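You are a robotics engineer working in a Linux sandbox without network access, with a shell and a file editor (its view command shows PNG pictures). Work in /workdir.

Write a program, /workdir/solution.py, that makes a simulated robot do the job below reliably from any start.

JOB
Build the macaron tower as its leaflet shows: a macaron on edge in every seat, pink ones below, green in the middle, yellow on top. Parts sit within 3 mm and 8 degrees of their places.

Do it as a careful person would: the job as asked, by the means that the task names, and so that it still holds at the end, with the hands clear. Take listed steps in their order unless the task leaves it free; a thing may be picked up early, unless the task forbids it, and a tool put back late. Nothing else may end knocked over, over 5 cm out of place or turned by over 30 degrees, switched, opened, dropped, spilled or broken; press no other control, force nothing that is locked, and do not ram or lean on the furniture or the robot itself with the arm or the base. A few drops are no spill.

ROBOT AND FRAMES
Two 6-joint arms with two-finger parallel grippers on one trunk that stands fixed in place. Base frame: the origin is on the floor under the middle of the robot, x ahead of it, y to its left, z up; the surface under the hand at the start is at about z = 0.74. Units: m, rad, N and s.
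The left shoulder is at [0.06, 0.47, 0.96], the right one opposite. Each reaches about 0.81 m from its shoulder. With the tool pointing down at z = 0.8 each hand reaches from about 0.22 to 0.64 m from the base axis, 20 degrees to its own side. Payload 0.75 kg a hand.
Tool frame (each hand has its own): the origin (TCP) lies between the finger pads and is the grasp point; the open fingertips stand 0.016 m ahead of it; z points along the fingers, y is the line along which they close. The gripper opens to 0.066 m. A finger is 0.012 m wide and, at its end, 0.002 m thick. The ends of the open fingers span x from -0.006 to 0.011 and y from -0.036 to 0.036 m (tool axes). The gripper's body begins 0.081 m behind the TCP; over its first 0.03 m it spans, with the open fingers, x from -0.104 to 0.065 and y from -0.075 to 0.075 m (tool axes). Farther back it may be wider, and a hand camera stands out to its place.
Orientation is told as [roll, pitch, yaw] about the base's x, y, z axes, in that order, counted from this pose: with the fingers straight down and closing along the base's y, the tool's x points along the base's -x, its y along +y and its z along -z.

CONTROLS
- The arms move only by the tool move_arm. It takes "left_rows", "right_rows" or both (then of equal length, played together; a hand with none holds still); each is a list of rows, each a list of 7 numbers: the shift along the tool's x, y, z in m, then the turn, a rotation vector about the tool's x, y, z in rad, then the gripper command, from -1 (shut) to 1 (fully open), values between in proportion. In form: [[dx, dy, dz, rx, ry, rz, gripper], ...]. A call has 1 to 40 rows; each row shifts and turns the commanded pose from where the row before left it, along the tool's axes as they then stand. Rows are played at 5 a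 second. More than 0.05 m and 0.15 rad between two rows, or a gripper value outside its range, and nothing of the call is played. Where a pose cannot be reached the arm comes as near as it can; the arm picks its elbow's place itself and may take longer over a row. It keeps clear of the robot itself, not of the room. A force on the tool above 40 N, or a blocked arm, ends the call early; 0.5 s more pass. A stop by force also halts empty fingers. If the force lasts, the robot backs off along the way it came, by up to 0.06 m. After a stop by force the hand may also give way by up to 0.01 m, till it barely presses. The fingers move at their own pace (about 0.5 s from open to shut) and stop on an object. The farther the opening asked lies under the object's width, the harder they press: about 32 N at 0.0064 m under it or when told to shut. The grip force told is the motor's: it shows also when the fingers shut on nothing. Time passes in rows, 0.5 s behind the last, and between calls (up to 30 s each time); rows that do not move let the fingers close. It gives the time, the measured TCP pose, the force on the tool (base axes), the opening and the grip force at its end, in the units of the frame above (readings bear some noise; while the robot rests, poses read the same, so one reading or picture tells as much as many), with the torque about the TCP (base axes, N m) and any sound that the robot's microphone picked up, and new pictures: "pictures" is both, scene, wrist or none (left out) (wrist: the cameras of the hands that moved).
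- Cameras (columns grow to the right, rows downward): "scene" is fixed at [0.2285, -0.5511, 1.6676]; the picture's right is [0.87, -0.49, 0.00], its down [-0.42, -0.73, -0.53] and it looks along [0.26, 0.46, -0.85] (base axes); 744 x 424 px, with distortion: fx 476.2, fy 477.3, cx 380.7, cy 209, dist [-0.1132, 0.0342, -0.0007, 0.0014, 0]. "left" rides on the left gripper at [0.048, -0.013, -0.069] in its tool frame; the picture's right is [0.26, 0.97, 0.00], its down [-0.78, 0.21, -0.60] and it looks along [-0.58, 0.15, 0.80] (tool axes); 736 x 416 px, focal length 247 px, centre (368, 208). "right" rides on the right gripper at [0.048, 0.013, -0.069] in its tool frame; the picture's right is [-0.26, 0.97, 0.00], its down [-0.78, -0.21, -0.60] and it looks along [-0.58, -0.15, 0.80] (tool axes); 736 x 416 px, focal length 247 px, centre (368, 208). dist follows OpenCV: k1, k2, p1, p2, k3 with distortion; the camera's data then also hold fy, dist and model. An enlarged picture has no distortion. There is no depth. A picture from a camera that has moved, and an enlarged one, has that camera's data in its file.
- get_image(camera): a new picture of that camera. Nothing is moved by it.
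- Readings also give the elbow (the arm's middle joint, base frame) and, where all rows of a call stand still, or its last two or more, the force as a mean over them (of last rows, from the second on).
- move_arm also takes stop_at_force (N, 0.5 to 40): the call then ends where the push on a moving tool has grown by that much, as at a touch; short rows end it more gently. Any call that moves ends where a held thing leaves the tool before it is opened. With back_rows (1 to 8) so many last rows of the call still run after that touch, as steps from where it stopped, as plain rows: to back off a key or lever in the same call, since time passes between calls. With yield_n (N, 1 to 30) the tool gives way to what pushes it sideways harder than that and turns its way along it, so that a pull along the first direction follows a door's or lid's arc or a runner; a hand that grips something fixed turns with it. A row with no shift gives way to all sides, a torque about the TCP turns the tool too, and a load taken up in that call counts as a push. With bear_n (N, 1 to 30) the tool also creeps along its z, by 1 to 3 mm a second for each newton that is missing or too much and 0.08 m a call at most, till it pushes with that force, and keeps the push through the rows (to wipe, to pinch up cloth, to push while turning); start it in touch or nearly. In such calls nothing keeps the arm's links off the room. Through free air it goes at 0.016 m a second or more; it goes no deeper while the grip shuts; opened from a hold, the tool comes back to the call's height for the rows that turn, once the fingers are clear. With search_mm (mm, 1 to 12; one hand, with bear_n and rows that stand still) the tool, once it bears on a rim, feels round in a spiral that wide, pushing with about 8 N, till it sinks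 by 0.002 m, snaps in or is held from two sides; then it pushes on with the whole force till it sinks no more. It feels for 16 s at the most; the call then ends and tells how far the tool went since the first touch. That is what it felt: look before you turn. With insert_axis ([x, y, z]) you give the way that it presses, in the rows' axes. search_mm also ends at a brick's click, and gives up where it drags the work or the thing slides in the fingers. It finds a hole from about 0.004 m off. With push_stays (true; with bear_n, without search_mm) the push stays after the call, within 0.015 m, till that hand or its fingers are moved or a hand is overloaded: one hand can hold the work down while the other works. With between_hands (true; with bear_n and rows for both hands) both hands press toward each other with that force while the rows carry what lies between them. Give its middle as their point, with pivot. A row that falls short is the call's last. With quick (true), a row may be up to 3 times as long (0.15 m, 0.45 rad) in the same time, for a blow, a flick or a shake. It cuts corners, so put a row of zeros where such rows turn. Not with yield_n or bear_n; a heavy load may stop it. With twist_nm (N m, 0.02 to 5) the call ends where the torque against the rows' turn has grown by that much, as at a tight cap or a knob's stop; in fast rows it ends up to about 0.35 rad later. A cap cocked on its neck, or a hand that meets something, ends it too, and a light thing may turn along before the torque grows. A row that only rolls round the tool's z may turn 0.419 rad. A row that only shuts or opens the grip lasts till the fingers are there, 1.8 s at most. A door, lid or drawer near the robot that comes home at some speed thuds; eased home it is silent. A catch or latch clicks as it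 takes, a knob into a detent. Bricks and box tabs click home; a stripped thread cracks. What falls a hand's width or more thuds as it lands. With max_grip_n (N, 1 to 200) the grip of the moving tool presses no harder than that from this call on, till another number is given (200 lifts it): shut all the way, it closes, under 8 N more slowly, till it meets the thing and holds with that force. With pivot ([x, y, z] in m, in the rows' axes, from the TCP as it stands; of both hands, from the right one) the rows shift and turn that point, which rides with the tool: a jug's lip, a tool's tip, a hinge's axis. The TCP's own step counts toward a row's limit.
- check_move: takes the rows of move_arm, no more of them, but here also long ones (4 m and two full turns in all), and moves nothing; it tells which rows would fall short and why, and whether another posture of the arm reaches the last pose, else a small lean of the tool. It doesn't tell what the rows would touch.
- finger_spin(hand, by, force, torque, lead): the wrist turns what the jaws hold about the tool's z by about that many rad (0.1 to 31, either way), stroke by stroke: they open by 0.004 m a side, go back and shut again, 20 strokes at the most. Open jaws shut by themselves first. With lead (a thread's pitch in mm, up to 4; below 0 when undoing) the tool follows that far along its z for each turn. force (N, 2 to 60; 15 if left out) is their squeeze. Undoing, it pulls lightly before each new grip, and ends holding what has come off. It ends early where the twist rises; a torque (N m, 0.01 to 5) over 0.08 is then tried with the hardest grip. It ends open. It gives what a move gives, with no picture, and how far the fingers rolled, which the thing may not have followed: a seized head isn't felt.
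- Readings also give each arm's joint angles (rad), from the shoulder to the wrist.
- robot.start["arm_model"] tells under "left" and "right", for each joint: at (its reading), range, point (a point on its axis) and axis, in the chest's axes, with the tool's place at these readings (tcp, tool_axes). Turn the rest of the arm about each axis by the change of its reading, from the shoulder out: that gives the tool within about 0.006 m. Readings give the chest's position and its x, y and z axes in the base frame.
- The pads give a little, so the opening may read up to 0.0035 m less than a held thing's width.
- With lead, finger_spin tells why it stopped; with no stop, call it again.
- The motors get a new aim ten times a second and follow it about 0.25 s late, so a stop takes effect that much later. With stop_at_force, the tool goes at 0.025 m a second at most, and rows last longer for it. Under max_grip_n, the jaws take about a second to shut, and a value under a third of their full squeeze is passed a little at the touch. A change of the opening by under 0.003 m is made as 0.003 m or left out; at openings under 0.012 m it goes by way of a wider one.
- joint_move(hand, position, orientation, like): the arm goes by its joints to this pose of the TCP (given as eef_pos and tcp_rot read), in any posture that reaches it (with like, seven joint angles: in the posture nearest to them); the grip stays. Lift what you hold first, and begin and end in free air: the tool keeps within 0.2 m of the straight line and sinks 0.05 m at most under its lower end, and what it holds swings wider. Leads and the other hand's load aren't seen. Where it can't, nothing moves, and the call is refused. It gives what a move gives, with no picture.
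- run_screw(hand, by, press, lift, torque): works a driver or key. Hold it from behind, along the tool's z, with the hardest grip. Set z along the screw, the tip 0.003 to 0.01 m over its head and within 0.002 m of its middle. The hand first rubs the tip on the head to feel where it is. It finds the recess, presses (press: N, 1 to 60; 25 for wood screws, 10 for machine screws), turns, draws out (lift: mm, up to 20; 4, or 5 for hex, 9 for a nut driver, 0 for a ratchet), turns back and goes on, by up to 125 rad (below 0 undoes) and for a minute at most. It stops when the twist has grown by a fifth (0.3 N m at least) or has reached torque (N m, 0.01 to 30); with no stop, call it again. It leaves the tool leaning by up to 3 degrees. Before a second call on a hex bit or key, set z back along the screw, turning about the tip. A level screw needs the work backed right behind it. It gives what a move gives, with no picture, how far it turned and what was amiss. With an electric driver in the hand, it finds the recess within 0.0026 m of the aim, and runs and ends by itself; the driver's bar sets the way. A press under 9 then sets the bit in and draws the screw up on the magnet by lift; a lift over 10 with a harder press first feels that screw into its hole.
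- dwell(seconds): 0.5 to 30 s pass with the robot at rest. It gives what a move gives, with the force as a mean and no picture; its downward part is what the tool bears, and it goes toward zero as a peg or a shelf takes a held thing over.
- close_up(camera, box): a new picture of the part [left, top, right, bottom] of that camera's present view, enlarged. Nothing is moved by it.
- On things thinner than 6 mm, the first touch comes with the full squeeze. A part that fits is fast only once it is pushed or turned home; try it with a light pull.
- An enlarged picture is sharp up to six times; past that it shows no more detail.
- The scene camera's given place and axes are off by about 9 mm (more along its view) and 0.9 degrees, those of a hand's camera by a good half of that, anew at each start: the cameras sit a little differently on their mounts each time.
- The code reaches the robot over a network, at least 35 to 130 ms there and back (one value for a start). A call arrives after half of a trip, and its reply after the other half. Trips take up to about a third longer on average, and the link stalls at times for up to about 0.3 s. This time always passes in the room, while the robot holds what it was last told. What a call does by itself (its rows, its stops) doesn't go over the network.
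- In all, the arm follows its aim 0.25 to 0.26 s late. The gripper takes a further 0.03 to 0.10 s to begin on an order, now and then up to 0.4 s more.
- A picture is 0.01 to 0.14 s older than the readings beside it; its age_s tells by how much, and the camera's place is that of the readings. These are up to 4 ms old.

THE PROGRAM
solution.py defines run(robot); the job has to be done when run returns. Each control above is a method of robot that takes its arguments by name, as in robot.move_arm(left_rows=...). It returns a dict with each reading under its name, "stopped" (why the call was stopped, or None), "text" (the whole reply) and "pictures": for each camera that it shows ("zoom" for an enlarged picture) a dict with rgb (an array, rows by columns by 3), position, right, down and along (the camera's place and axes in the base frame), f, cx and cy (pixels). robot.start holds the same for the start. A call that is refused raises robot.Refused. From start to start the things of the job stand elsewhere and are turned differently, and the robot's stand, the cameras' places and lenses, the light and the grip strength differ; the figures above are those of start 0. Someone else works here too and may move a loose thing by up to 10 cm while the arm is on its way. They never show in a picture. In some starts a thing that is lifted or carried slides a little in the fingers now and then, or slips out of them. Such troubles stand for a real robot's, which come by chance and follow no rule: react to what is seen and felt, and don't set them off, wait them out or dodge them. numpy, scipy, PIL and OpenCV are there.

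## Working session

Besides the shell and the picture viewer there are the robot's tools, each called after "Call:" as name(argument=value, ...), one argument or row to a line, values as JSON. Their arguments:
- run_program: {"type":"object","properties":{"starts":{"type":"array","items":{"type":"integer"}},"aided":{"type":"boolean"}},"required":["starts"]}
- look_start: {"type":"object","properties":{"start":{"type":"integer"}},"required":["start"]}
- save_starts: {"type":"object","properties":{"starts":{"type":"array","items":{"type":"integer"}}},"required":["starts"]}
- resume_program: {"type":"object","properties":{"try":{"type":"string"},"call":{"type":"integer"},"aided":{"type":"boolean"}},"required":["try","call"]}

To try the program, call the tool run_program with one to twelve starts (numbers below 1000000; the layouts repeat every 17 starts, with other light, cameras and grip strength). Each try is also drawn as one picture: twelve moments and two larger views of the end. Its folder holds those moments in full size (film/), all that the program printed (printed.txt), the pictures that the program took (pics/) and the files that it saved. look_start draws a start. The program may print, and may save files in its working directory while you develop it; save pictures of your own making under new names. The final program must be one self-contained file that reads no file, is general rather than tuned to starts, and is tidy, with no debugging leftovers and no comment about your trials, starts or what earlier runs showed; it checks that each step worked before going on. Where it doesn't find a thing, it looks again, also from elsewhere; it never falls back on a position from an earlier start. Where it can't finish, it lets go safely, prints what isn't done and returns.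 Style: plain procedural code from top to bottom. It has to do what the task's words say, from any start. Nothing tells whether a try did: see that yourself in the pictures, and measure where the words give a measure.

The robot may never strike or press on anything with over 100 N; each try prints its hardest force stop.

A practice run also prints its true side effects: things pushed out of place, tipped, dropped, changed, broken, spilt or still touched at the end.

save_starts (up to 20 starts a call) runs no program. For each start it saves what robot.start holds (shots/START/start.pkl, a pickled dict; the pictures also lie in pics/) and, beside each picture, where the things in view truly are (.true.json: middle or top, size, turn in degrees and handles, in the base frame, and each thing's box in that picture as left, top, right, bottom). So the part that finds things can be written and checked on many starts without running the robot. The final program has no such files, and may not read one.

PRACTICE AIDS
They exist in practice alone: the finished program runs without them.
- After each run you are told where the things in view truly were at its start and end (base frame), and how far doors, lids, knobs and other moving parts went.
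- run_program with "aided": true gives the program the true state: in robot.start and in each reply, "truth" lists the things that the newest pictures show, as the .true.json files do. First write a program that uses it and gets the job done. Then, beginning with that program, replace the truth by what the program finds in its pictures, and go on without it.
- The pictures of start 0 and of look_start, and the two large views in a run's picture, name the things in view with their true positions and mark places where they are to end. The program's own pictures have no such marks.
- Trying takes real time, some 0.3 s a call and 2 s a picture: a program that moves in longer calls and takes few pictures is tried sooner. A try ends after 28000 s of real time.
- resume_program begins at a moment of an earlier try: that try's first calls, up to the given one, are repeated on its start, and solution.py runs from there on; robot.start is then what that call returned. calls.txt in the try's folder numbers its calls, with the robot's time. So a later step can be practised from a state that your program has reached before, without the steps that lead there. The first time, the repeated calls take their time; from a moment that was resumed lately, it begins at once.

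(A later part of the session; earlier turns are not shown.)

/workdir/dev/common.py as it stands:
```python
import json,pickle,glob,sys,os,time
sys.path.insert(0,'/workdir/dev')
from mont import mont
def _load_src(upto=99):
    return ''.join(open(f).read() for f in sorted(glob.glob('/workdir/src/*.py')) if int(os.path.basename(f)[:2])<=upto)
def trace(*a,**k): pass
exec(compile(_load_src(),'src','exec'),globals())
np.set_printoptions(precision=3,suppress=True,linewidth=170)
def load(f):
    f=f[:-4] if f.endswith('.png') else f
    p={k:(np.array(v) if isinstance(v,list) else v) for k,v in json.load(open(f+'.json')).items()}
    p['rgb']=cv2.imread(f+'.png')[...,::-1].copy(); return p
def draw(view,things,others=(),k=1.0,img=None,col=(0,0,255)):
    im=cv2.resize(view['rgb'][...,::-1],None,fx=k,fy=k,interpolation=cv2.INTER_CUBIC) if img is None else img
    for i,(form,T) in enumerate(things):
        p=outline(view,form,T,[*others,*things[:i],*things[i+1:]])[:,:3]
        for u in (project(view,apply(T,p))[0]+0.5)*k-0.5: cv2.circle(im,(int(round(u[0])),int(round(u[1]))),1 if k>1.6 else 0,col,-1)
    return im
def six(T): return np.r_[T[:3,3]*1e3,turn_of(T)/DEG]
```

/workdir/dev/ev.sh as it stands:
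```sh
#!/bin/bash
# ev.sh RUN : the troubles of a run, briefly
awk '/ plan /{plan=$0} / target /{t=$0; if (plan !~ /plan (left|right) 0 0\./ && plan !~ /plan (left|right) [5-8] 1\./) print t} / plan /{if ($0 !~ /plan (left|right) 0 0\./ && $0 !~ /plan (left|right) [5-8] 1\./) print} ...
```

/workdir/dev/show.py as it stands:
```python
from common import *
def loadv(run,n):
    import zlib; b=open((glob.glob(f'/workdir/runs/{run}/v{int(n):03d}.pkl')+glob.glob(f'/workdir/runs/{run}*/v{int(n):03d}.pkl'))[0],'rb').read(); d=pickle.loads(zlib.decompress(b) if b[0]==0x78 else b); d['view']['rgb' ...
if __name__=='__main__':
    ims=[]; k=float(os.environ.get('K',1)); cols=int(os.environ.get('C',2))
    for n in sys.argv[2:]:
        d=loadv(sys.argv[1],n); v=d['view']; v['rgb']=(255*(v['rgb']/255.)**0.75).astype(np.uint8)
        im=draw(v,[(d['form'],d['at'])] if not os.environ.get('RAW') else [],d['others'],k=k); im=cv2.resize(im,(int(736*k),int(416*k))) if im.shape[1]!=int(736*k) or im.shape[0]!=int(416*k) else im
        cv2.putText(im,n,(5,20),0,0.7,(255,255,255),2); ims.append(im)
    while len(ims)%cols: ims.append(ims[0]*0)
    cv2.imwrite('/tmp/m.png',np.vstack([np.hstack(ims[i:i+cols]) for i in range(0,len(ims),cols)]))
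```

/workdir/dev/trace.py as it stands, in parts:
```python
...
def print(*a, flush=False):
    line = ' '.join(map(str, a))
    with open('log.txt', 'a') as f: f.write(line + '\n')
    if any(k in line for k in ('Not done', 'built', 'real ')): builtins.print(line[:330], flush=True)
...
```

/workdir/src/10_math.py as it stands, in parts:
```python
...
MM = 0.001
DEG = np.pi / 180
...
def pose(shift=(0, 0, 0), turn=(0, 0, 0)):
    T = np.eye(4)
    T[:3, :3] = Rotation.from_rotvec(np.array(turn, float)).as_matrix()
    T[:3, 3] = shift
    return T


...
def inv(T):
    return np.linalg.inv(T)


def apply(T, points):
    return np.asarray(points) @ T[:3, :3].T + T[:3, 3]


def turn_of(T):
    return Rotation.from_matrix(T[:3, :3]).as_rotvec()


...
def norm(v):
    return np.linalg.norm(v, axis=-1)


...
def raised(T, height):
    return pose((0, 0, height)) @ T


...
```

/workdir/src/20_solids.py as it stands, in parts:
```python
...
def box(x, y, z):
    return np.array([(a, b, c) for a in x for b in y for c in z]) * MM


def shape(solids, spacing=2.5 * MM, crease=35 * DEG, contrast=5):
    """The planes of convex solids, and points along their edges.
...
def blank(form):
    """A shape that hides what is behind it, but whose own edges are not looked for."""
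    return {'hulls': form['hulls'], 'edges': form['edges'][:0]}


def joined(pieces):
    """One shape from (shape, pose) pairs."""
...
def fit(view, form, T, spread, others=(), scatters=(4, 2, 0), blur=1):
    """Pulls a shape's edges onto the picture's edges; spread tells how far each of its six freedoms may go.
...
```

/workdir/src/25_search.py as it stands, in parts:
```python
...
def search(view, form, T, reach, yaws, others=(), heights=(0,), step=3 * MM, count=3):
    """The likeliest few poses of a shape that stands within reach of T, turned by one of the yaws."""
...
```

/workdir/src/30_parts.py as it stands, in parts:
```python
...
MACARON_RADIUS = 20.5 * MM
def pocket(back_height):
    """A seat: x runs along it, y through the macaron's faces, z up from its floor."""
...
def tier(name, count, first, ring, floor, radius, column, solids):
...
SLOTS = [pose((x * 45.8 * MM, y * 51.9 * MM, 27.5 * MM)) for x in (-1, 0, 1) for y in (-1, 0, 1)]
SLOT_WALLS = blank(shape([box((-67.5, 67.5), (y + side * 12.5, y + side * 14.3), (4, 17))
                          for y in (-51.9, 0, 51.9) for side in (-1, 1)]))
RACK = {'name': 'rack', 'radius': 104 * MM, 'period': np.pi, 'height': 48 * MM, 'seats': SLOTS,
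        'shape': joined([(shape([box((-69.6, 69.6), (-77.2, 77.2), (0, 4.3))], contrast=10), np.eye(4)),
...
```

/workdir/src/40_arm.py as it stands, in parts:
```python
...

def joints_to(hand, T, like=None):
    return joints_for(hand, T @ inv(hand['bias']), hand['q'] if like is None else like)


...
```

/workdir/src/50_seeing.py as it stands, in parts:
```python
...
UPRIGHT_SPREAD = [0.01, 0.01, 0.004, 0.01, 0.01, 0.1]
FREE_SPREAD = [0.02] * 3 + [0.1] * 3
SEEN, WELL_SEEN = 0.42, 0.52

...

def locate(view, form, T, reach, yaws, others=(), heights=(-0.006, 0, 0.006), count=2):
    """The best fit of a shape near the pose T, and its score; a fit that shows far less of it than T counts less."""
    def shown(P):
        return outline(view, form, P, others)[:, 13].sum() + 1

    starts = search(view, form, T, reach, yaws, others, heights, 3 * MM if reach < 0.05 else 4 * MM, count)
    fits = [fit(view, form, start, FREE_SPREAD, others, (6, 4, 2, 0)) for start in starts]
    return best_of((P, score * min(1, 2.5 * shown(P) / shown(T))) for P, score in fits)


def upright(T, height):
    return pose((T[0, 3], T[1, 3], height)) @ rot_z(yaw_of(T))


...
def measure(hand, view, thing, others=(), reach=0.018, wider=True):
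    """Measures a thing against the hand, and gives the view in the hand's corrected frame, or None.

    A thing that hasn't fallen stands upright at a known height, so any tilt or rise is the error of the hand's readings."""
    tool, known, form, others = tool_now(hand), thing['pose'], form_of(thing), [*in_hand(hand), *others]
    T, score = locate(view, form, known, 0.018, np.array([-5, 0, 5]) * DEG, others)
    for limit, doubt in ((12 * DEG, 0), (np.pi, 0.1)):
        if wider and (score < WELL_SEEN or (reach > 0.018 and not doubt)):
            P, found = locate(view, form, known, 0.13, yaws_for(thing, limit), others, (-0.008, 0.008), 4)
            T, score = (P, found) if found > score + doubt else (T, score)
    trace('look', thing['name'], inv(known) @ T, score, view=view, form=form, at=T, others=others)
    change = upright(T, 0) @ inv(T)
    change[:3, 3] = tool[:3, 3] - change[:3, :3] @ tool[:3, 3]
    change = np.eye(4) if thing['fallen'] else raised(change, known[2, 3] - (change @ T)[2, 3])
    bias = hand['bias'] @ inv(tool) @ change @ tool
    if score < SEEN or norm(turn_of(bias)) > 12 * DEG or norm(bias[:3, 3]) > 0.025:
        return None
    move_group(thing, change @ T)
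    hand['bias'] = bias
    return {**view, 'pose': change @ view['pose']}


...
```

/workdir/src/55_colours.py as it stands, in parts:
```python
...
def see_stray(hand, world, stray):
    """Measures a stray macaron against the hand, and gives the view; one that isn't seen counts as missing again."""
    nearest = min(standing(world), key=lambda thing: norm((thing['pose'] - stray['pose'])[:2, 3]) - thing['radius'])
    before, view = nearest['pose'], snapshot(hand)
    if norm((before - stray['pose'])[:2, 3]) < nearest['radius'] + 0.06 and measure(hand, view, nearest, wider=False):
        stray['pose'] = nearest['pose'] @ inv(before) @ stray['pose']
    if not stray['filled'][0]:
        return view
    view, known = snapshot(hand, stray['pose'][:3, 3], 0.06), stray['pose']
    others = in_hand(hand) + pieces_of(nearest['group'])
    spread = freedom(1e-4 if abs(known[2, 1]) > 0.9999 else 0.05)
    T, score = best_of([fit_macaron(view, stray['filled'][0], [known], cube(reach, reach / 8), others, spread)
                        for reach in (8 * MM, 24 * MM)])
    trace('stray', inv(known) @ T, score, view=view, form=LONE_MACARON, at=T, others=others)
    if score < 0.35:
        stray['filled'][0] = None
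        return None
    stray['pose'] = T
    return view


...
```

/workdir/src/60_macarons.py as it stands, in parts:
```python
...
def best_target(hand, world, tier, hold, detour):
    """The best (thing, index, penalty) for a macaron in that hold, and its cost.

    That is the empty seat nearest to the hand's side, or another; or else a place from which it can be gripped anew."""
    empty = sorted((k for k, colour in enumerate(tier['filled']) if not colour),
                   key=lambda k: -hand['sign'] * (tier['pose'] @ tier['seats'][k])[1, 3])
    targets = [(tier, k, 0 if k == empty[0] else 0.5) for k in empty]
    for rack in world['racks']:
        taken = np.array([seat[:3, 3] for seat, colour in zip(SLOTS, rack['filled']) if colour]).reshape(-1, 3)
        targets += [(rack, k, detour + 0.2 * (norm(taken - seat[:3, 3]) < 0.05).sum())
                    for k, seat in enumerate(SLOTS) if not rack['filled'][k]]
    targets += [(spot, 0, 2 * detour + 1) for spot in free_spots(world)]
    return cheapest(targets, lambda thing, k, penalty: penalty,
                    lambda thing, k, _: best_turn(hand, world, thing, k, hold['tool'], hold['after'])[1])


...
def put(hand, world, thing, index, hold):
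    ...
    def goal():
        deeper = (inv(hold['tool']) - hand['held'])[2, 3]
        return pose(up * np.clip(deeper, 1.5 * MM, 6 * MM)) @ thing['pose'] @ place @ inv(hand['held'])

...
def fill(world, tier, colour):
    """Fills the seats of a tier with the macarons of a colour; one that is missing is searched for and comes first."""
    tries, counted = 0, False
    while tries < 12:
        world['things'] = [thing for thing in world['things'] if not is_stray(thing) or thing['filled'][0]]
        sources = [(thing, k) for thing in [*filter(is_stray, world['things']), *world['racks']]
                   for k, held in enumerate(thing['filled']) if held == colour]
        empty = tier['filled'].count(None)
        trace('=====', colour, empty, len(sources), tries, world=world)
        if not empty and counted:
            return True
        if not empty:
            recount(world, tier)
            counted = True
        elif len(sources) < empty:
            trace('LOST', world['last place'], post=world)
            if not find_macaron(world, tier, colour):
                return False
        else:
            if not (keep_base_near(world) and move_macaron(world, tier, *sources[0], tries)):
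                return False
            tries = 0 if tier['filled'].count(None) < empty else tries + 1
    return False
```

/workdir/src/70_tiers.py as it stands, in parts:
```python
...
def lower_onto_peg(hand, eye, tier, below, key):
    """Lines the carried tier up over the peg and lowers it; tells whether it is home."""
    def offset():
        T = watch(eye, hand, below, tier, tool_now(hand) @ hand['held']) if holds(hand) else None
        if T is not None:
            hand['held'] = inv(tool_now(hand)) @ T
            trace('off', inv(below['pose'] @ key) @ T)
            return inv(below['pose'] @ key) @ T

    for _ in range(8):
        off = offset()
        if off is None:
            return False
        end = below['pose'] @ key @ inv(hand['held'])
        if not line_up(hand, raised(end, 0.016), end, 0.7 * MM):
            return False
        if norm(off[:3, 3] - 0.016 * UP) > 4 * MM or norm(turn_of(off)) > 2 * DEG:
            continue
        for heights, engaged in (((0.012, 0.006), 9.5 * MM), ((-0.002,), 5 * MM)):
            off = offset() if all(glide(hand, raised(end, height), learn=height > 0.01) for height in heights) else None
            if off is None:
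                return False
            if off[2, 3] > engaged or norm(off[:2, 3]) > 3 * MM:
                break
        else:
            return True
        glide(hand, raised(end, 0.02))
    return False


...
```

View /tmp/m.png

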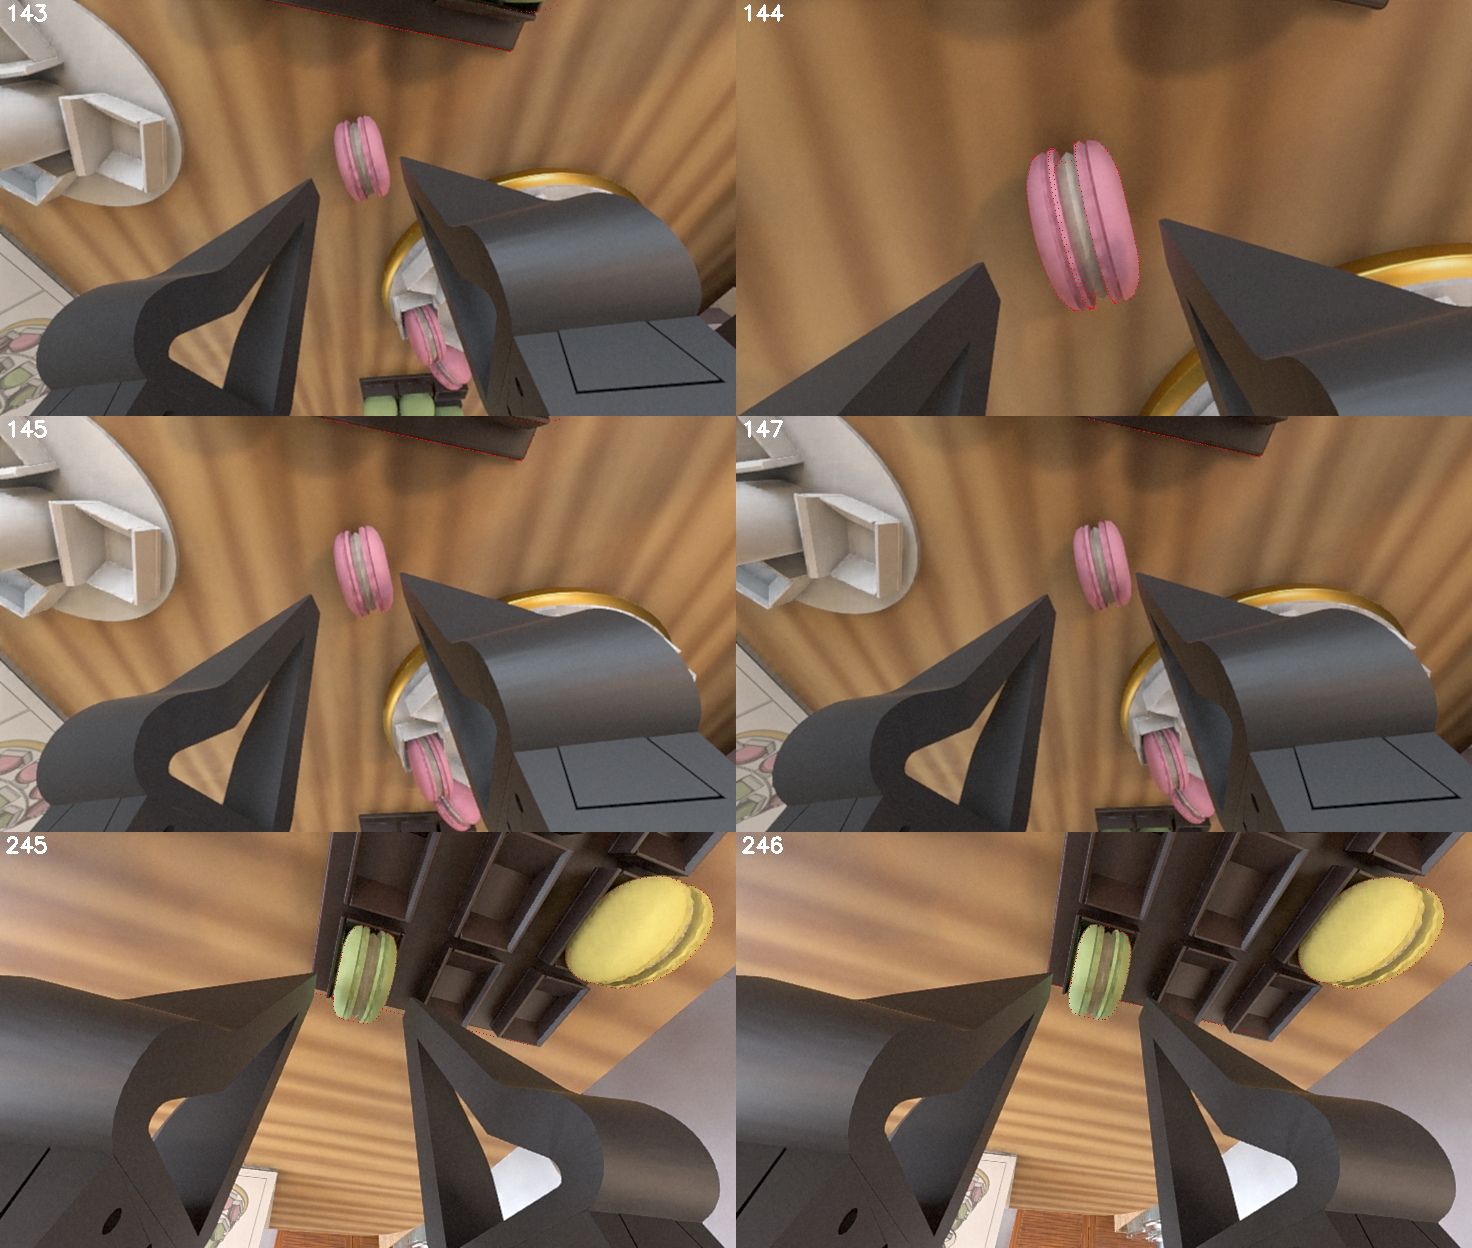

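```bash
cd /workdir/dev && cat > t_rack.py <<'EOF'
from show import *
import re
def P(l):
    m=re.search(r'\[([-\d. ]+)\|([-\d. ]+)\]',l); return np.array((m[1]+m[2]).split(),float)
pk=[apply(S@pose((0,0,-MACARON_RADIUS)),s) for S in SLOTS for s in pocket(10.75)]
def variant(name):
    if name=='old': return None
    f=shape(pk,contrast=4)
    if name=='blank': return blank(f)
    if name=='low': f['edges'][:,13]*=0.3
    return f
run=sys.argv[1]
L=[l for l in open(f'/workdir/runs/{run}/log.txt').read().split('\n') if 'MOVED' not in l]
items=[]
for i,l in enumerate(L):
    if ' look rack' in l and ' miss ' in L[i+1]: items.append(int(l.split()[-1][1:]))
items=items[int(sys.argv[2]):int(sys.argv[3])]
V={n:variant(n) for n in ('old','blank','low','full')}
for n in items:
    d=loadv(run,n); out=[]
    for name,f in V.items():
        form=d['form'] if f is None else joined([(d['form'],np.eye(4)),(f,np.eye(4))])
        t=time.time()
        T,s=locate(d['view'],form,upright(d['at'],d['at'][2,3]),0.018,np.array([-5,0,5])*DEG,d['others'])
        out.append('%s %s %.2f %.1fs'%(name,(turn_of(T@inv(upright(T,0)))[:2]/DEG).round(1),s,time.time()-t))
    print(n,*out,sep='  | ',flush=True)
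EOF
(python3 t_rack.py 025_start19 44 70 > /tmp/a.txt &  python3 t_rack.py 025_start21 36 62 > /tmp/b.txt; wait); cat /tmp/a.txt /tmp/b.txt
```

```text
244  | old [ 0.  -0.2] 0.67 0.9s  | blank [ 0.  -0.2] 0.72 0.8s  | low [-0.1 -0.2] 0.70 1.3s  | full [-0.2 -0.2] 0.71 1.4s
245  | old [ 0.6 -3.2] 0.67 1.0s  | blank [-0. -0.] 0.71 0.8s  | low [-0.1  0.1] 0.70 2.1s  | full [-0.2  0.1] 0.71 1.4s
246  | old [-0.7  3.1] 0.66 0.7s  | blank [-0.7  3.1] 0.71 1.0s  | low [-0.8  3.2] 0.69 1.7s  | full [-0.8  3.2] 0.69 1.5s
247  | old [0.1 0.2] 0.66 0.7s  | blank [0.1 0.2] 0.72 0.5s  | low [-0.   0.3] 0.70 1.2s  | full [-0.1  0.3] 0.70 1.7s
256  | old [ 0.5 -1.7] 0.78 0.7s  | blank [ 0.5 -1.7] 0.79 0.9s  | low [ 0.5 -1.6] 0.69 2.1s  | full [ 0.6 -1.3] 0.61 1.8s
257  | old [-0.1  0.2] 0.66 1.0s  | blank [-0.1  0.2] 0.67 0.8s  | low [-0.2  0.2] 0.62 1.5s  | full [-0.2  0.2] 0.59 1.9s
258  | old [-0.  -0.1] 0.66 1.0s  | blank [-0.  -0.1] 0.66 1.1s  | low [-0.1 -0.1] 0.63 2.0s  | full [-0.1  0. ] 0.60 2.1s
275  | old [-0.1 -1.7] 0.79 0.7s  | blank [-0.  -1.6] 0.81 1.3s  | low [-0.1 -1.7] 0.70 1.9s  | full [-0.1 -1.8] 0.63 2.0s
276  | old [0.1 0.3] 0.68 0.6s  | blank [0.1 0.3] 0.70 0.7s  | low [0.1 0.2] 0.64 1.7s  | full [0.  0.1] 0.61 1.9s
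277  | old [-0. -0.] 0.66 1.0s  | blank [-0. -0.] 0.67 0.9s  | low [-0.1 -0.1] 0.63 1.8s  | full [-0.2 -0.2] 0.60 1.4s
290  | old [-0.3 -2.4] 0.79 1.1s  | blank [-0.4 -2.4] 0.82 0.7s  | low [-0.3 -2.5] 0.73 2.4s  | full [-0.4 -2.8] 0.68 2.0s
291  | old [ 0.3 -0.1] 0.61 0.7s  | blank [ 0.3 -0.1] 0.65 1.1s  | low [ 0.1 -0.1] 0.63 1.2s  | full [ 0.1 -0.1] 0.62 2.0s
292  | old [-0.  0.] 0.60 0.7s  | blank [-0.  0.] 0.64 0.8s  | low [-0.1 -0. ] 0.62 1.3s  | full [-0.1 -0. ] 0.62 1.8s
293  | old [-0.  0.] 0.61 0.8s  | blank [-0.  0.] 0.65 1.0s  | low [-0.1  0. ] 0.63 1.8s  | full [-0.2  0. ] 0.63 1.6s
294  | old [ 0.1 -0. ] 0.60 0.8s  | blank [ 0.1 -0. ] 0.64 0.5s  | low [-0.  -0.1] 0.62 1.8s  | full [-0.1 -0. ] 0.62 2.1s
295  | old [-0. -0.] 0.62 1.0s  | blank [-0. -0.] 0.66 0.8s  | low [-0.1 -0. ] 0.63 1.8s  | full [-0.2 -0. ] 0.63 1.7s
296  | old [-0.  0.] 0.61 0.8s  | blank [-0.  0.] 0.65 0.7s  | low [-0.1 -0. ] 0.64 1.9s  | full [-0.2  0. ] 0.63 2.3s
297  | old [ 0.1 -0.1] 0.61 0.7s  | blank [ 0.  -0.1] 0.65 0.8s  | low [-0.  -0.1] 0.63 1.6s  | full [-0.1 -0.1] 0.63 1.5s
338  | old [3.2 0.4] 0.89 0.7s  | blank [3.2 0.4] 0.89 0.8s  | low [3.6 0.2] 0.79 1.3s  | full [4.  0.2] 0.75 1.7s
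339  | old [-0.6 -1.1] 0.66 0.5s  | blank [-0.3  0.4] 0.79 0.4s  | low [-0.3  0.2] 0.74 1.1s  | full [-0.4  0.2] 0.72 1.3s
340  | old [-0.  -0.1] 0.62 0.7s  | blank [0.3 1.7] 0.77 0.5s  | low [0.2 1.5] 0.74 1.3s  | full [-0.   1.5] 0.74 1.3s
341  | old [ 0.2 -0.1] 0.62 0.6s  | blank [0.3 1.8] 0.77 0.4s  | low [0.1 1.6] 0.74 1.3s  | full [-0.   1.6] 0.74 1.2s
352  | old [-0.3 -3.8] 0.84 0.8s  | blank [-0.1 -3.4] 0.86 0.7s  | low [ 0.2 -3.9] 0.74 2.2s  | full [ 0.1 -4.2] 0.69 1.8s
353  | old [0.7 0.6] 0.70 0.5s  | blank [0.7 0.6] 0.73 0.9s  | low [0.  0.5] 0.66 1.7s  | full [-0.1  0.5] 0.63 1.8s
354  | old [-0.1  0.1] 0.68 0.6s  | blank [-0.1  0.1] 0.72 0.4s  | low [-0.7  0. ] 0.66 1.7s  | full [-0.6  0.3] 0.63 1.6s
355  | old [-0.1  0. ] 0.67 0.4s  | blank [-0.1 -0. ] 0.70 0.7s  | low [-0.6 -0.1] 0.65 1.6s  | full [-0.5  0.1] 0.63 1.8s
191  | old [-0.1 -0.5] 0.62 0.9s  | blank [-0.  -0.5] 0.66 1.1s  | low [-0.1 -0.3] 0.65 2.0s  | full [-0.1 -0.1] 0.65 1.9s
192  | old [-0.6 -6.9] 0.59 1.0s  | blank [-0.1 -0.1] 0.62 0.9s  | low [-0.1  0.1] 0.63 1.5s  | full [-0.1  0.3] 0.64 2.7s
195  | old [0.8 0.2] 0.74 1.2s  | blank [0.8 0.2] 0.77 1.2s  | low [1.1 0.4] 0.70 2.2s  | full [1.3 0.6] 0.66 2.6s
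196  | old [-0.  -0.6] 0.64 0.8s  | blank [-0.  -0.6] 0.68 1.0s  | low [-0.  -0.4] 0.66 2.5s  | full [-0.  -0.3] 0.65 2.1s
197  | old [-0.7 -7. ] 0.58 0.6s  | blank [ 0.  -1.9] 0.59 1.0s  | low [-0.   0.1] 0.61 1.8s  | full [-0.1  0.2] 0.63 1.5s
200  | old [0.8 0.2] 0.74 0.8s  | blank [0.8 0.2] 0.77 1.2s  | low [1.1 0.4] 0.69 2.7s  | full [1.3 0.6] 0.65 2.9s
201  | old [-0.1 -0.6] 0.63 0.9s  | blank [-0.1 -0.5] 0.67 0.6s  | low [-0.1 -0.4] 0.65 2.1s  | full [-0.1 -0.2] 0.64 2.0s
202  | old [-0.5 -7.1] 0.58 1.1s  | blank [ 0.1 -0.1] 0.60 1.3s  | low [0.  0.1] 0.62 1.9s  | full [-0.   0.2] 0.64 1.7s
205  | old [0.7 0.1] 0.76 0.9s  | blank [0.7 0.1] 0.79 1.2s  | low [1.  0.3] 0.72 2.2s  | full [1.2 0.6] 0.67 2.3s
206  | old [ 0.  -0.5] 0.62 0.7s  | blank [ 0.1 -0.5] 0.65 0.9s  | low [ 0.  -0.3] 0.64 1.7s  | full [ 0.  -0.2] 0.65 1.8s
207  | old [-0.5 -7.1] 0.58 0.7s  | blank [ 0.1 -2. ] 0.59 0.9s  | low [0.  0.1] 0.60 2.1s  | full [-0.1  0.2] 0.62 1.9s
210  | old [0.8 0.1] 0.74 0.9s  | blank [0.8 0.1] 0.77 0.9s  | low [1.  0.3] 0.69 2.4s  | full [1.3 0.5] 0.64 2.0s
211  | old [-0.  -0.5] 0.62 0.6s  | blank [-0.  -0.5] 0.66 0.8s  | low [-0.1 -0.3] 0.64 1.9s  | full [-0.1 -0.1] 0.64 1.6s
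212  | old [-0.9 -6.8] 0.58 0.6s  | blank [ 0. -0.] 0.60 0.9s  | low [-0.   0.2] 0.62 1.7s  | full [-0.1  0.3] 0.63 1.7s
215  | old [0.7 0.1] 0.74 1.0s  | blank [0.7 0.1] 0.77 1.2s  | low [0.9 0.3] 0.69 2.1s  | full [1.1 0.6] 0.64 1.7s
216  | old [ 0.  -0.5] 0.63 0.8s  | blank [ 0.  -0.5] 0.67 0.8s  | low [ 0.  -0.3] 0.65 2.0s  | full [ 0.  -0.2] 0.65 1.4s
217  | old [-0.6 -6.9] 0.58 0.5s  | blank [ 0.  -0.1] 0.61 0.9s  | low [-0.   0.1] 0.62 1.5s  | full [-0.1  0.3] 0.63 1.6s
220  | old [0.8 0.1] 0.75 0.8s  | blank [0.8 0.2] 0.78 0.9s  | low [1.1 0.3] 0.70 2.0s  | full [1.4 0.5] 0.66 2.2s
221  | old [-0.1 -0.5] 0.63 0.9s  | blank [-0.1 -0.5] 0.67 0.7s  | low [-0.1 -0.3] 0.65 1.7s  | full [-0.1 -0.2] 0.65 2.0s
222  | old [-0.5 -6.9] 0.59 1.0s  | blank [ 0.  -0.1] 0.62 1.0s  | low [0.  0.1] 0.63 1.6s  | full [-0.   0.2] 0.64 1.2s
225  | old [0.7 0.1] 0.74 0.8s  | blank [0.7 0.2] 0.77 1.1s  | low [1.  0.3] 0.69 2.5s  | full [1.3 0.6] 0.64 1.9s
226  | old [-0.1 -0.5] 0.63 1.0s  | blank [-0.1 -0.5] 0.67 0.9s  | low [ 0.  -0.3] 0.65 1.6s  | full [-0.  -0.2] 0.65 1.9s
227  | old [-0.6 -6.9] 0.60 0.9s  | blank [ 0.1 -2. ] 0.61 0.6s  | low [0.1 0.1] 0.63 1.1s  | full [-0.   0.2] 0.65 1.0s
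230  | old [0.8 0.1] 0.75 0.5s  | blank [0.8 0.1] 0.78 0.5s  | low [1.1 0.3] 0.71 1.2s  | full [1.4 0.5] 0.66 1.2s
231  | old [-0.1 -0.5] 0.62 0.4s  | blank [-0.1 -0.5] 0.65 0.5s  | low [-0.1 -0.3] 0.64 1.1s  | full [-0.2 -0.1] 0.64 0.9s
232  | old [-0.6 -6.8] 0.58 0.4s  | blank [ 0.1 -1.8] 0.59 0.6s  | low [-0.1  0.2] 0.62 1.1s  | full [-0.1  0.3] 0.63 1.5s
```

```bash
cd /workdir && python3 - <<'EOF'
def sub(p, old, new):
    s=open(p).read(); assert s.count(old)==1, (p, old, s.count(old)); open(p,'w').write(s.replace(old,new))
sub('src/30_parts.py', '''SLOT_WALLS = blank(shape([box((-67.5, 67.5), (y + side * 12.5, y + side * 14.3), (4, 17))
                          for y in (-51.9, 0, 51.9) for side in (-1, 1)]))
''', '''SLOT_WALLS = blank(shape([apply(raised(slot, -MACARON_RADIUS), solid) for slot in SLOTS for solid in pocket(10.75)]))
''')
sub('src/50_seeing.py', '''def locate(view, form, T, reach, yaws, others=(), heights=(-0.006, 0, 0.006), count=2):''',
 '''def locate(view, form, T, reach, yaws, others=(), heights=(-0.006, 0, 0.006), count=2, tilt=0.1):''')
sub('src/50_seeing.py', '''fit(view, form, start, FREE_SPREAD, others, (6, 4, 2, 0))''', '''fit(view, form, start, [0.02] * 3 + [tilt, tilt, 0.1], others, (6, 4, 2, 0))''')
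sub('src/50_seeing.py', '''FREE_SPREAD = [0.02] * 3 + [0.1] * 3
''', '')
sub('src/50_seeing.py', '''    T, score = locate(view, form, known, 0.018, np.array([-5, 0, 5]) * DEG, others)
''', '''    T, score = locate(view, form, known, 0.018, np.array([-5, 0, 5]) * DEG, others, tilt=0.015 if corrected(hand) else 0.1)
''')
sub('src/40_arm.py', '''def joints_to(hand, T, like=None):''', '''def corrected(hand):
    """Whether a look has told the error of the readings since the hand last travelled."""
    return not np.array_equal(hand['bias'], np.eye(4))


def joints_to(hand, T, like=None):''')
sub('src/55_colours.py', '''    if norm((before - stray['pose'])[:2, 3]) < nearest['radius'] + 0.06 and measure(hand, view, nearest, wider=False):
''', '''    near = norm((before - stray['pose'])[:2, 3]) < nearest['radius'] + 0.06
    if near and not corrected(hand) and measure(hand, view, nearest, wider=False):
''')
sub('src/60_macarons.py', '''    That is the empty seat nearest to the hand's side, or another; or else a place from which it can be gripped anew."""
    empty = sorted((k for k, colour in enumerate(tier['filled']) if not colour),
                   key=lambda k: -hand['sign'] * (tier['pose'] @ tier['seats'][k])[1, 3])
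''', '''    That is an empty seat on the hand's side that keeps the tier balanced, or another; or else a place from which
    it can be gripped anew."""
    arms = np.array([(tier['pose'] @ seat - tier['pose'])[:2, 3] for seat in tier['seats']])
    load = arms[[bool(colour) for colour in tier['filled']]].sum(0)
    empty = sorted((k for k, colour in enumerate(tier['filled']) if not colour),
                   key=lambda k: norm(load + arms[k]) - hand['sign'] * arms[k, 1])
''')
sub('src/60_macarons.py', '''np.clip(deeper, 1.5 * MM, 6 * MM)''', '''np.clip(deeper, 3 * MM, 6 * MM)''')
sub('src/60_macarons.py', '''        sources = [(thing, k) for thing in [*filter(is_stray, world['things']), *world['racks']]
''', '''        racks = sorted(world['racks'], key=lambda rack: -rack['filled'].count(colour))
        sources = [(thing, k) for thing in [*filter(is_stray, world['things']), *racks]
''')
sub('src/70_tiers.py', "    for _ in range(8):\n        off = offset()", "    for _ in range(12):\n        off = offset()")
EOF
grep -n "FREE_SPREAD" src/*; dev/ev.sh 025_start17 | head -30; echo; dev/ev.sh 025_start22 | head -50
```

```text
 317  513s DROP 1 17 [ 0.51  -0.397  0.884] 
 325  521s STRAY? [ 0.506 -0.393  0.768] [ 0.35  -0.503  0.79 ] [0.   0.01] 0.7531 0.5869 v096
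 325  521s plan right 7 3.436 
 358  579s target base 5 0.4474 
 429  687s BLOCKED [-1.0 -6.0 -3.5 | 0.5 -0.6 0.1] 
 436  707s BLOCKED [-2.1 -6.7 -8.1 | 1.0 -0.9 0.2] 
 438  708s TAKE FAILED 
 461  768s BLOCKED [0.4 -8.6 -7.0 | 1.0 -0.6 0.1] 
 472  791s BLOCKED [-1.2 -3.7 -7.3 | 0.5 -0.3 0.2] 
 474  792s TAKE FAILED 
 494  835s TAKE FAILED 
 509  870s TAKE FAILED 
 546  955s BLOCKED [-2.0 -3.1 -7.6 | 0.7 -0.7 0.0] 
 550  965s BLOCKED [-2.5 -5.6 -7.3 | 0.7 -0.9 0.2] 
 552  966s TAKE FAILED 
 598 1065s BLOCKED [-0.6 -8.2 -7.7 | 0.9 -0.7 0.3] 
 611 1091s TAKE FAILED 
 633 1137s BLOCKED [0.3 -8.1 -7.2 | 1.0 -0.5 0.2] 
 640 1155s BLOCKED [-0.5 -8.1 -7.7 | 0.9 -0.8 0.3] 
 642 1157s TAKE FAILED 
 664 1210s BLOCKED [-0.2 -6.5 -8.1 | 0.8 -0.7 0.2] 
 688 1265s BLOCKED [-0.7 -8.1 -7.3 | 0.8 -0.8 0.4] 
 690 1266s TAKE FAILED 
 724 1344s BLOCKED [-1.4 -3.6 -7.1 | 0.5 -0.6 0.2] 
 735 1368s BLOCKED [-1.3 -2.6 -8.0 | 0.4 -0.4 -0.0] 
 737 1369s TAKE FAILED 
 773 1459s BLOCKED [-2.4 -2.6 -7.9 | 0.4 -0.8 -0.1] 
 784 1481s BLOCKED [-1.8 -1.2 -7.7 | 0.2 -0.5 -0.2] 
 785 1483s TAKE FAILED 
 809 1532s BLOCKED [-1.2 -5.5 -7.6 | 0.4 -0.5 0.1] 

 108  221s !!! stopped in row 3 (left hand): the held thing left the tool; the commanded pose is now the measured one ['heard: thu
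         ?? [0.812, 1.301, 0.043] -125.0 tilt 47
 112  222s !!! stopped in row 1 (left hand): the held thing left the tool; the commanded pose is now the measured one ['stopped in
 117  227s STRAY? [0.518 0.354 0.802] [ 0.051  0.998 -0.033] [-0.002  0.041] 0.4725 0.1966 v031
 127  245s STRAY? [0.58  0.359 0.792] [ 0.149  0.986 -0.082] [-0.006  0.03 ] 0.646 0.2477 v043
 190  353s DROP 14 17 [0.311 0.058 0.891] 
         ?? [0.316, -0.012, 0.766] 17.0 tilt 180
 198  363s STRAY? [ 0.316 -0.007  0.765] [ 0. -0.  1.] [-0.001  0.014] 0.7172 0.7172 v065
 198  363s plan right 10 3.423 
 216  414s BLOCKED [7.1 4.6 -6.0 | -0.6 1.0 0.1] 
 251  458s BLOCKED [6.2 4.1 -6.4 | -0.7 1.1 0.4] 
 254  459s TAKE FAILED 
 254  459s plan right 10 3.511 
 275  505s BLOCKED [8.1 1.5 -10.3 | 0.2 1.3 0.4] 
 284  518s BLOCKED [8.4 0.7 -10.3 | 0.1 0.9 -0.3] 
 287  519s TAKE FAILED 
 287  519s plan right 10 3.513 
 332  593s BLOCKED [8.5 0.8 -10.6 | 0.2 0.9 -0.5] 
 349  614s BLOCKED [8.5 0.9 -9.9 | 0.2 1.0 0.3] 
 350  616s TAKE FAILED 
 350  616s plan right 10 3.488 
 389  679s BLOCKED [5.7 3.7 -7.4 | -0.2 1.0 0.1] 
 400  694s BLOCKED [4.3 4.4 -6.1 | -0.6 0.7 0.5] 
 403  696s TAKE FAILED 
 403  696s plan right 10 3.647 
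 446  769s BLOCKED [5.0 2.2 -4.1 | -0.6 0.7 0.3] 
 463  790s TAKE FAILED 
 463  790s plan right 10 3.691 
 498  849s BLOCKED [5.8 1.4 -3.3 | -0.3 1.1 -0.0] 
 511  867s BLOCKED [5.0 2.5 -3.8 | -0.3 0.8 0.2] 
 514  868s TAKE FAILED 
 514  868s plan right 10 3.727 
 561  946s BLOCKED [5.3 1.2 -4.0 | -0.1 1.0 0.3] 
 566  953s BLOCKED [4.3 2.3 -3.7 | 0.0 0.7 0.6] 
 569  954s TAKE FAILED 
 569  954s plan right 10 3.683 
 622 1038s BLOCKED [5.6 2.0 -3.8 | -0.4 0.9 0.2] 
 635 1054s TAKE FAILED 
 635 1054s plan right 10 3.698 
 660 1103s BLOCKED [5.6 0.9 -4.3 | -0.2 0.7 0.2] 
 681 1130s BLOCKED [5.5 1.5 -3.9 | -0.3 0.9 0.3] 
 684 1131s TAKE FAILED 
 684 1131s plan right 10 3.677 
 729 1206s BLOCKED [5.0 2.3 -3.9 | -0.2 0.8 0.3] 
 742 1223s BLOCKED [5.5 1.7 -3.6 | -0.2 1.0 0.3] 
 745 1224s TAKE FAILED 
 745 1224s plan right 10 3.711 
 790 1300s BLOCKED [5.5 1.7 -4.2 | -0.3 0.9 -0.1] 
 803 1318s BLOCKED [5.2 1.9 -4.3 | -0.5 0.8 0.3] 
 804 1319s TAKE FAILED 
```

```bash
cd /workdir && sed -n '/^  9[0-9] /,/^ 130 /p' runs/025_start22/log.txt | cut -c1-330 | sed -n 1,45p; sed -n 100,113p runs/025_start22/calls.txt
```

```text
  91  192s look base [-0.1 0.1 0.2 | 0.1 0.1 -0.1] 0.6663 v023
  91  192s seated base 2 [0.1 -0.9 -0.5 | -2.0 0.0 -0.9] 0.9 1 0.7709 v024
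  91  192s ===== pink 8 8 0 
  91  192s plan left 0 0.8234 
  94  202s look rack [5.1 -9.7 4.4 | -2.8 0.1 -0.4] 0.7935 v025
  94  202s miss [3.5 1.5 -82.2 | -2.8 0.1 -0.6] 
  96  205s look rack [1.2 2.3 0.2 | 0.0 -0.1 0.6] 0.7157 v026
  96  205s miss [2.6 -2.9 -7.1 | 0.1 0.0 0.8] 
 102  212s lined [-0.7 0.1 1.4 | -0.1 0.2 -0.0] 
 103  212s look rack [0.1 -0.1 -0.1 | 0.0 0.1 0.0] 0.7126 v027
 103  212s miss [-0.9 -0.1 1.4 | -0.1 0.2 0.0] 
 105  215s end [0.0 0.1 0.7 | -0.2 0.3 0.1] 
 106  217s grip 0.0227 
 108  221s !!! stopped in row 3 (left hand): the held thing left the tool; the commanded pose is now the measured one ['heard: thud', 'stopped in row 3 (left hand): the held thing left the tool; the commanded pose is now the measured one'] 
 108  221s ===== pink 8 7 1 
 108  221s LOST [0.495 0.402 0.784] 
   true tower base [0.349, 0.014, 0.78] 60.0 0
   true middle tier [0.758, 0.362, 0.774] -45.0 0
   true top tier [0.661, -0.202, 0.779] 88.0 0
   TRUE macarons 15 ['?? [0.812, 1.301, 0.043] -125.0 tilt 47', '?? [0.846, 1.362, 0.053] 77.0 tilt 123', '?? [0.864, 1.322, 0.03] 70.0 tilt 144', 'b 1.6/80']
 112  222s !!! stopped in row 1 (left hand): the held thing left the tool; the commanded pose is now the measured one ['stopped in row 1 (left hand): the held thing left the tool; the commanded pose is now the measured one'] 
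 116  227s look middle tier [-13.9 -0.7 3.7 | -3.4 1.5 1.0] 0.7366 v028
 116  227s look rack [-0.5 -0.5 -2.1 | 1.0 -0.2 -1.2] 0.8134 v029
 116  227s patches v030
 117  227s STRAY? [0.518 0.354 0.802] [ 0.051  0.998 -0.033] [-0.002  0.041] 0.4725 0.1966 v031
 119  236s look rack [6.4 -7.2 12.6 | -2.2 -1.5 0.5] 0.7144 v032
 119  236s patches v033
 121  240s look base [17.8 -15.3 -2.1 | -1.0 -2.5 0.9] 0.4663 v034
 121  240s look rack [-18.5 -3.1 3.8 | -1.6 3.0 -0.5] 0.8104 v035
 121  240s patches v036
 123  245s look rack [9.7 -15.6 13.0 | -2.7 0.3 -1.0] 0.7289 v037
 123  245s look middle tier [2.9 -11.4 1.2 | -0.8 0.1 -1.3] 0.7327 v038
 123  245s patches v039
 124  245s STRAY? [0.579 0.398 0.798] [0. 0. 1.] [-0.002  0.046] 0.3002 0.3002 v040
 125  245s STRAY? [0.581 0.357 0.804] [ 0. -0.  1.] [0.005 0.053] 0.2542 0.2542 v041
 126  245s STRAY? [0.574 0.36  0.752] [0. 0. 1.] [-0.011  0.001] 0 0 v042
 127  245s STRAY? [0.58  0.359 0.792] [ 0.149  0.986 -0.082] [-0.006  0.03 ] 0.646 0.2477 v043
 127  245s ===== pink 8 8 1 
 127  245s plan left 0 0.8889 
 130  268s look rack [-6.5 -7.4 4.3 | -3.3 0.5 0.8] 0.7626 v044
100 209.7 s move_arm
101 210.8 s move_arm
102 211.8 s move_arm
103 211.9 s get_image
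104 213.7 s move_arm
105 214.9 s move_arm
106 217.2 s move_arm
107 218.5 s move_arm
108 220.8 s move_arm
109 221.0 s get_image
110 221.1 s get_image
111 221.3 s get_image
112 221.9 s move_arm
113 222.7 s joint_move
```

```bash
cd /workdir/dev && cat t_track.py | head -30; python3 t_track.py 025_start22 | head -20 | cut -c1-250; grep -l '1\.30' ../shots/5/pics/*.true.json; sed -n '/^ 127 /,/^ 200 /p' ../runs/025_start22/log.txt | cut -c1-130 | head -24; python3 show.py 025_start22 27 29 43 45
```

```text
"""t_track.py RUN : changes of the true macaron set, view by view"""
import re,sys,glob,pickle,zlib,numpy as np
d='/workdir/runs/'+sys.argv[1]; lo,hi=(int(sys.argv[2]),int(sys.argv[3])) if len(sys.argv)>2 else (0,9999)
seen=[]
for l in open(d+'/log.txt'):
    m=re.search(r'^ *(\d+) .* (v\d+)$',l.strip('\n'))
    if not m: continue
    t=pickle.loads(zlib.decompress(open(f'{d}/{m[2]}.pkl','rb').read()))['truth'] or []
    for x in t:
        if x['name']!='macaron': continue
        c=np.array(x['centre']); tl=min(x['tilt'],180-x['tilt'])
        normal=(abs(c[2]-0.768)<0.0015 and tl>86) or (76<tl<84) or c[2]>0.8 and tl>60
        if not normal and not any(np.linalg.norm(c-p)<0.003 and abs(tl-q)<8 for p,q in seen):
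            seen.append((c,tl))
            if lo<=int(m[1])<=hi: print(m[1],m[2],c,tl,'|',l[11:50])
116 v028 [0.894 1.351 0.021] 90 | look middle tier [-13.9 -0.7 3.7 | -3.4
197 v063 [ 0.316 -0.012  0.766] 0 | look base [-8.3 -9.1 2.3 | -3.8 1.4 -0.
391 v132 [ 0.32  -0.011  0.766] 0 | look base [0.4 0.0 -0.1 | -0.1 -0.1 -0.
 127  245s STRAY? [0.58  0.359 0.792] [ 0.149  0.986 -0.082] [-0.006  0.03 ] 0.646 0.2477 v043
 127  245s ===== pink 8 8 1 
 127  245s plan left 0 0.8889 
 130  268s look rack [-6.5 -7.4 4.3 | -3.3 0.5 0.8] 0.7626 v044
 131  268s stray [8.7 -14.4 -22.0 | 2.3 0.0 5.9] 0.6865 v045
 131  268s miss [2.4 14.4 -76.3 | -1.4 0.1 7.3] 
 133  272s look rack [-1.4 0.2 0.7 | -0.1 0.6 0.6] 0.6757 v046
 134  272s stray [1.3 -0.3 -3.5 | 0.0 -0.0 -0.5] 0.7395 v047
 134  272s miss [0.7 1.2 -6.4 | -0.1 -0.6 0.1] 
 140  281s lined [-0.2 -0.5 -0.7 | -0.2 -0.2 -0.1] 
 141  281s look rack [-0.4 -0.1 0.0 | 0.0 -0.0 0.0] 0.6497 v048
 142  281s stray [-0.0 -0.1 -0.1 | -0.6 -0.0 -0.4] 0.709 v049
 142  281s miss [0.4 -0.6 0.5 | -0.7 0.0 -0.4] 
 144  286s end [-0.4 0.6 -0.4 | 0.2 -0.0 -0.2] 
 145  289s grip 0.0227 
 147  291s target base 1 0.5175 
 149  296s look base [-14.2 3.3 4.0 | -3.3 1.8 -1.9] 0.6898 v050
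 149  296s held [1.4 -0.0 2.6 | -0.4 -0.0 -1.0] [ 0.003 -0.     0.015] 0.702 v051
 149  296s miss [-12.3 -10.3 -78.7 | -3.3 -0.1 -0.5] 
 151  299s look base [2.7 -0.3 0.0 | 0.2 -0.3 0.9] 0.6211 v052
 151  299s held [-0.1 -0.1 0.1 | -0.1 0.0 0.0] [ 0.003 -0.     0.015] 0.7099 v053
 151  299s miss [0.8 3.2 -2.5 | 0.2 0.2 0.4] 
 157  306s lined [-0.2 1.3 0.0 | 0.1 0.1 -0.0] 
 158  306s look base [-0.1 -0.4 -0.0 | -0.0 -0.1 0.0] 0.6427 v054
```

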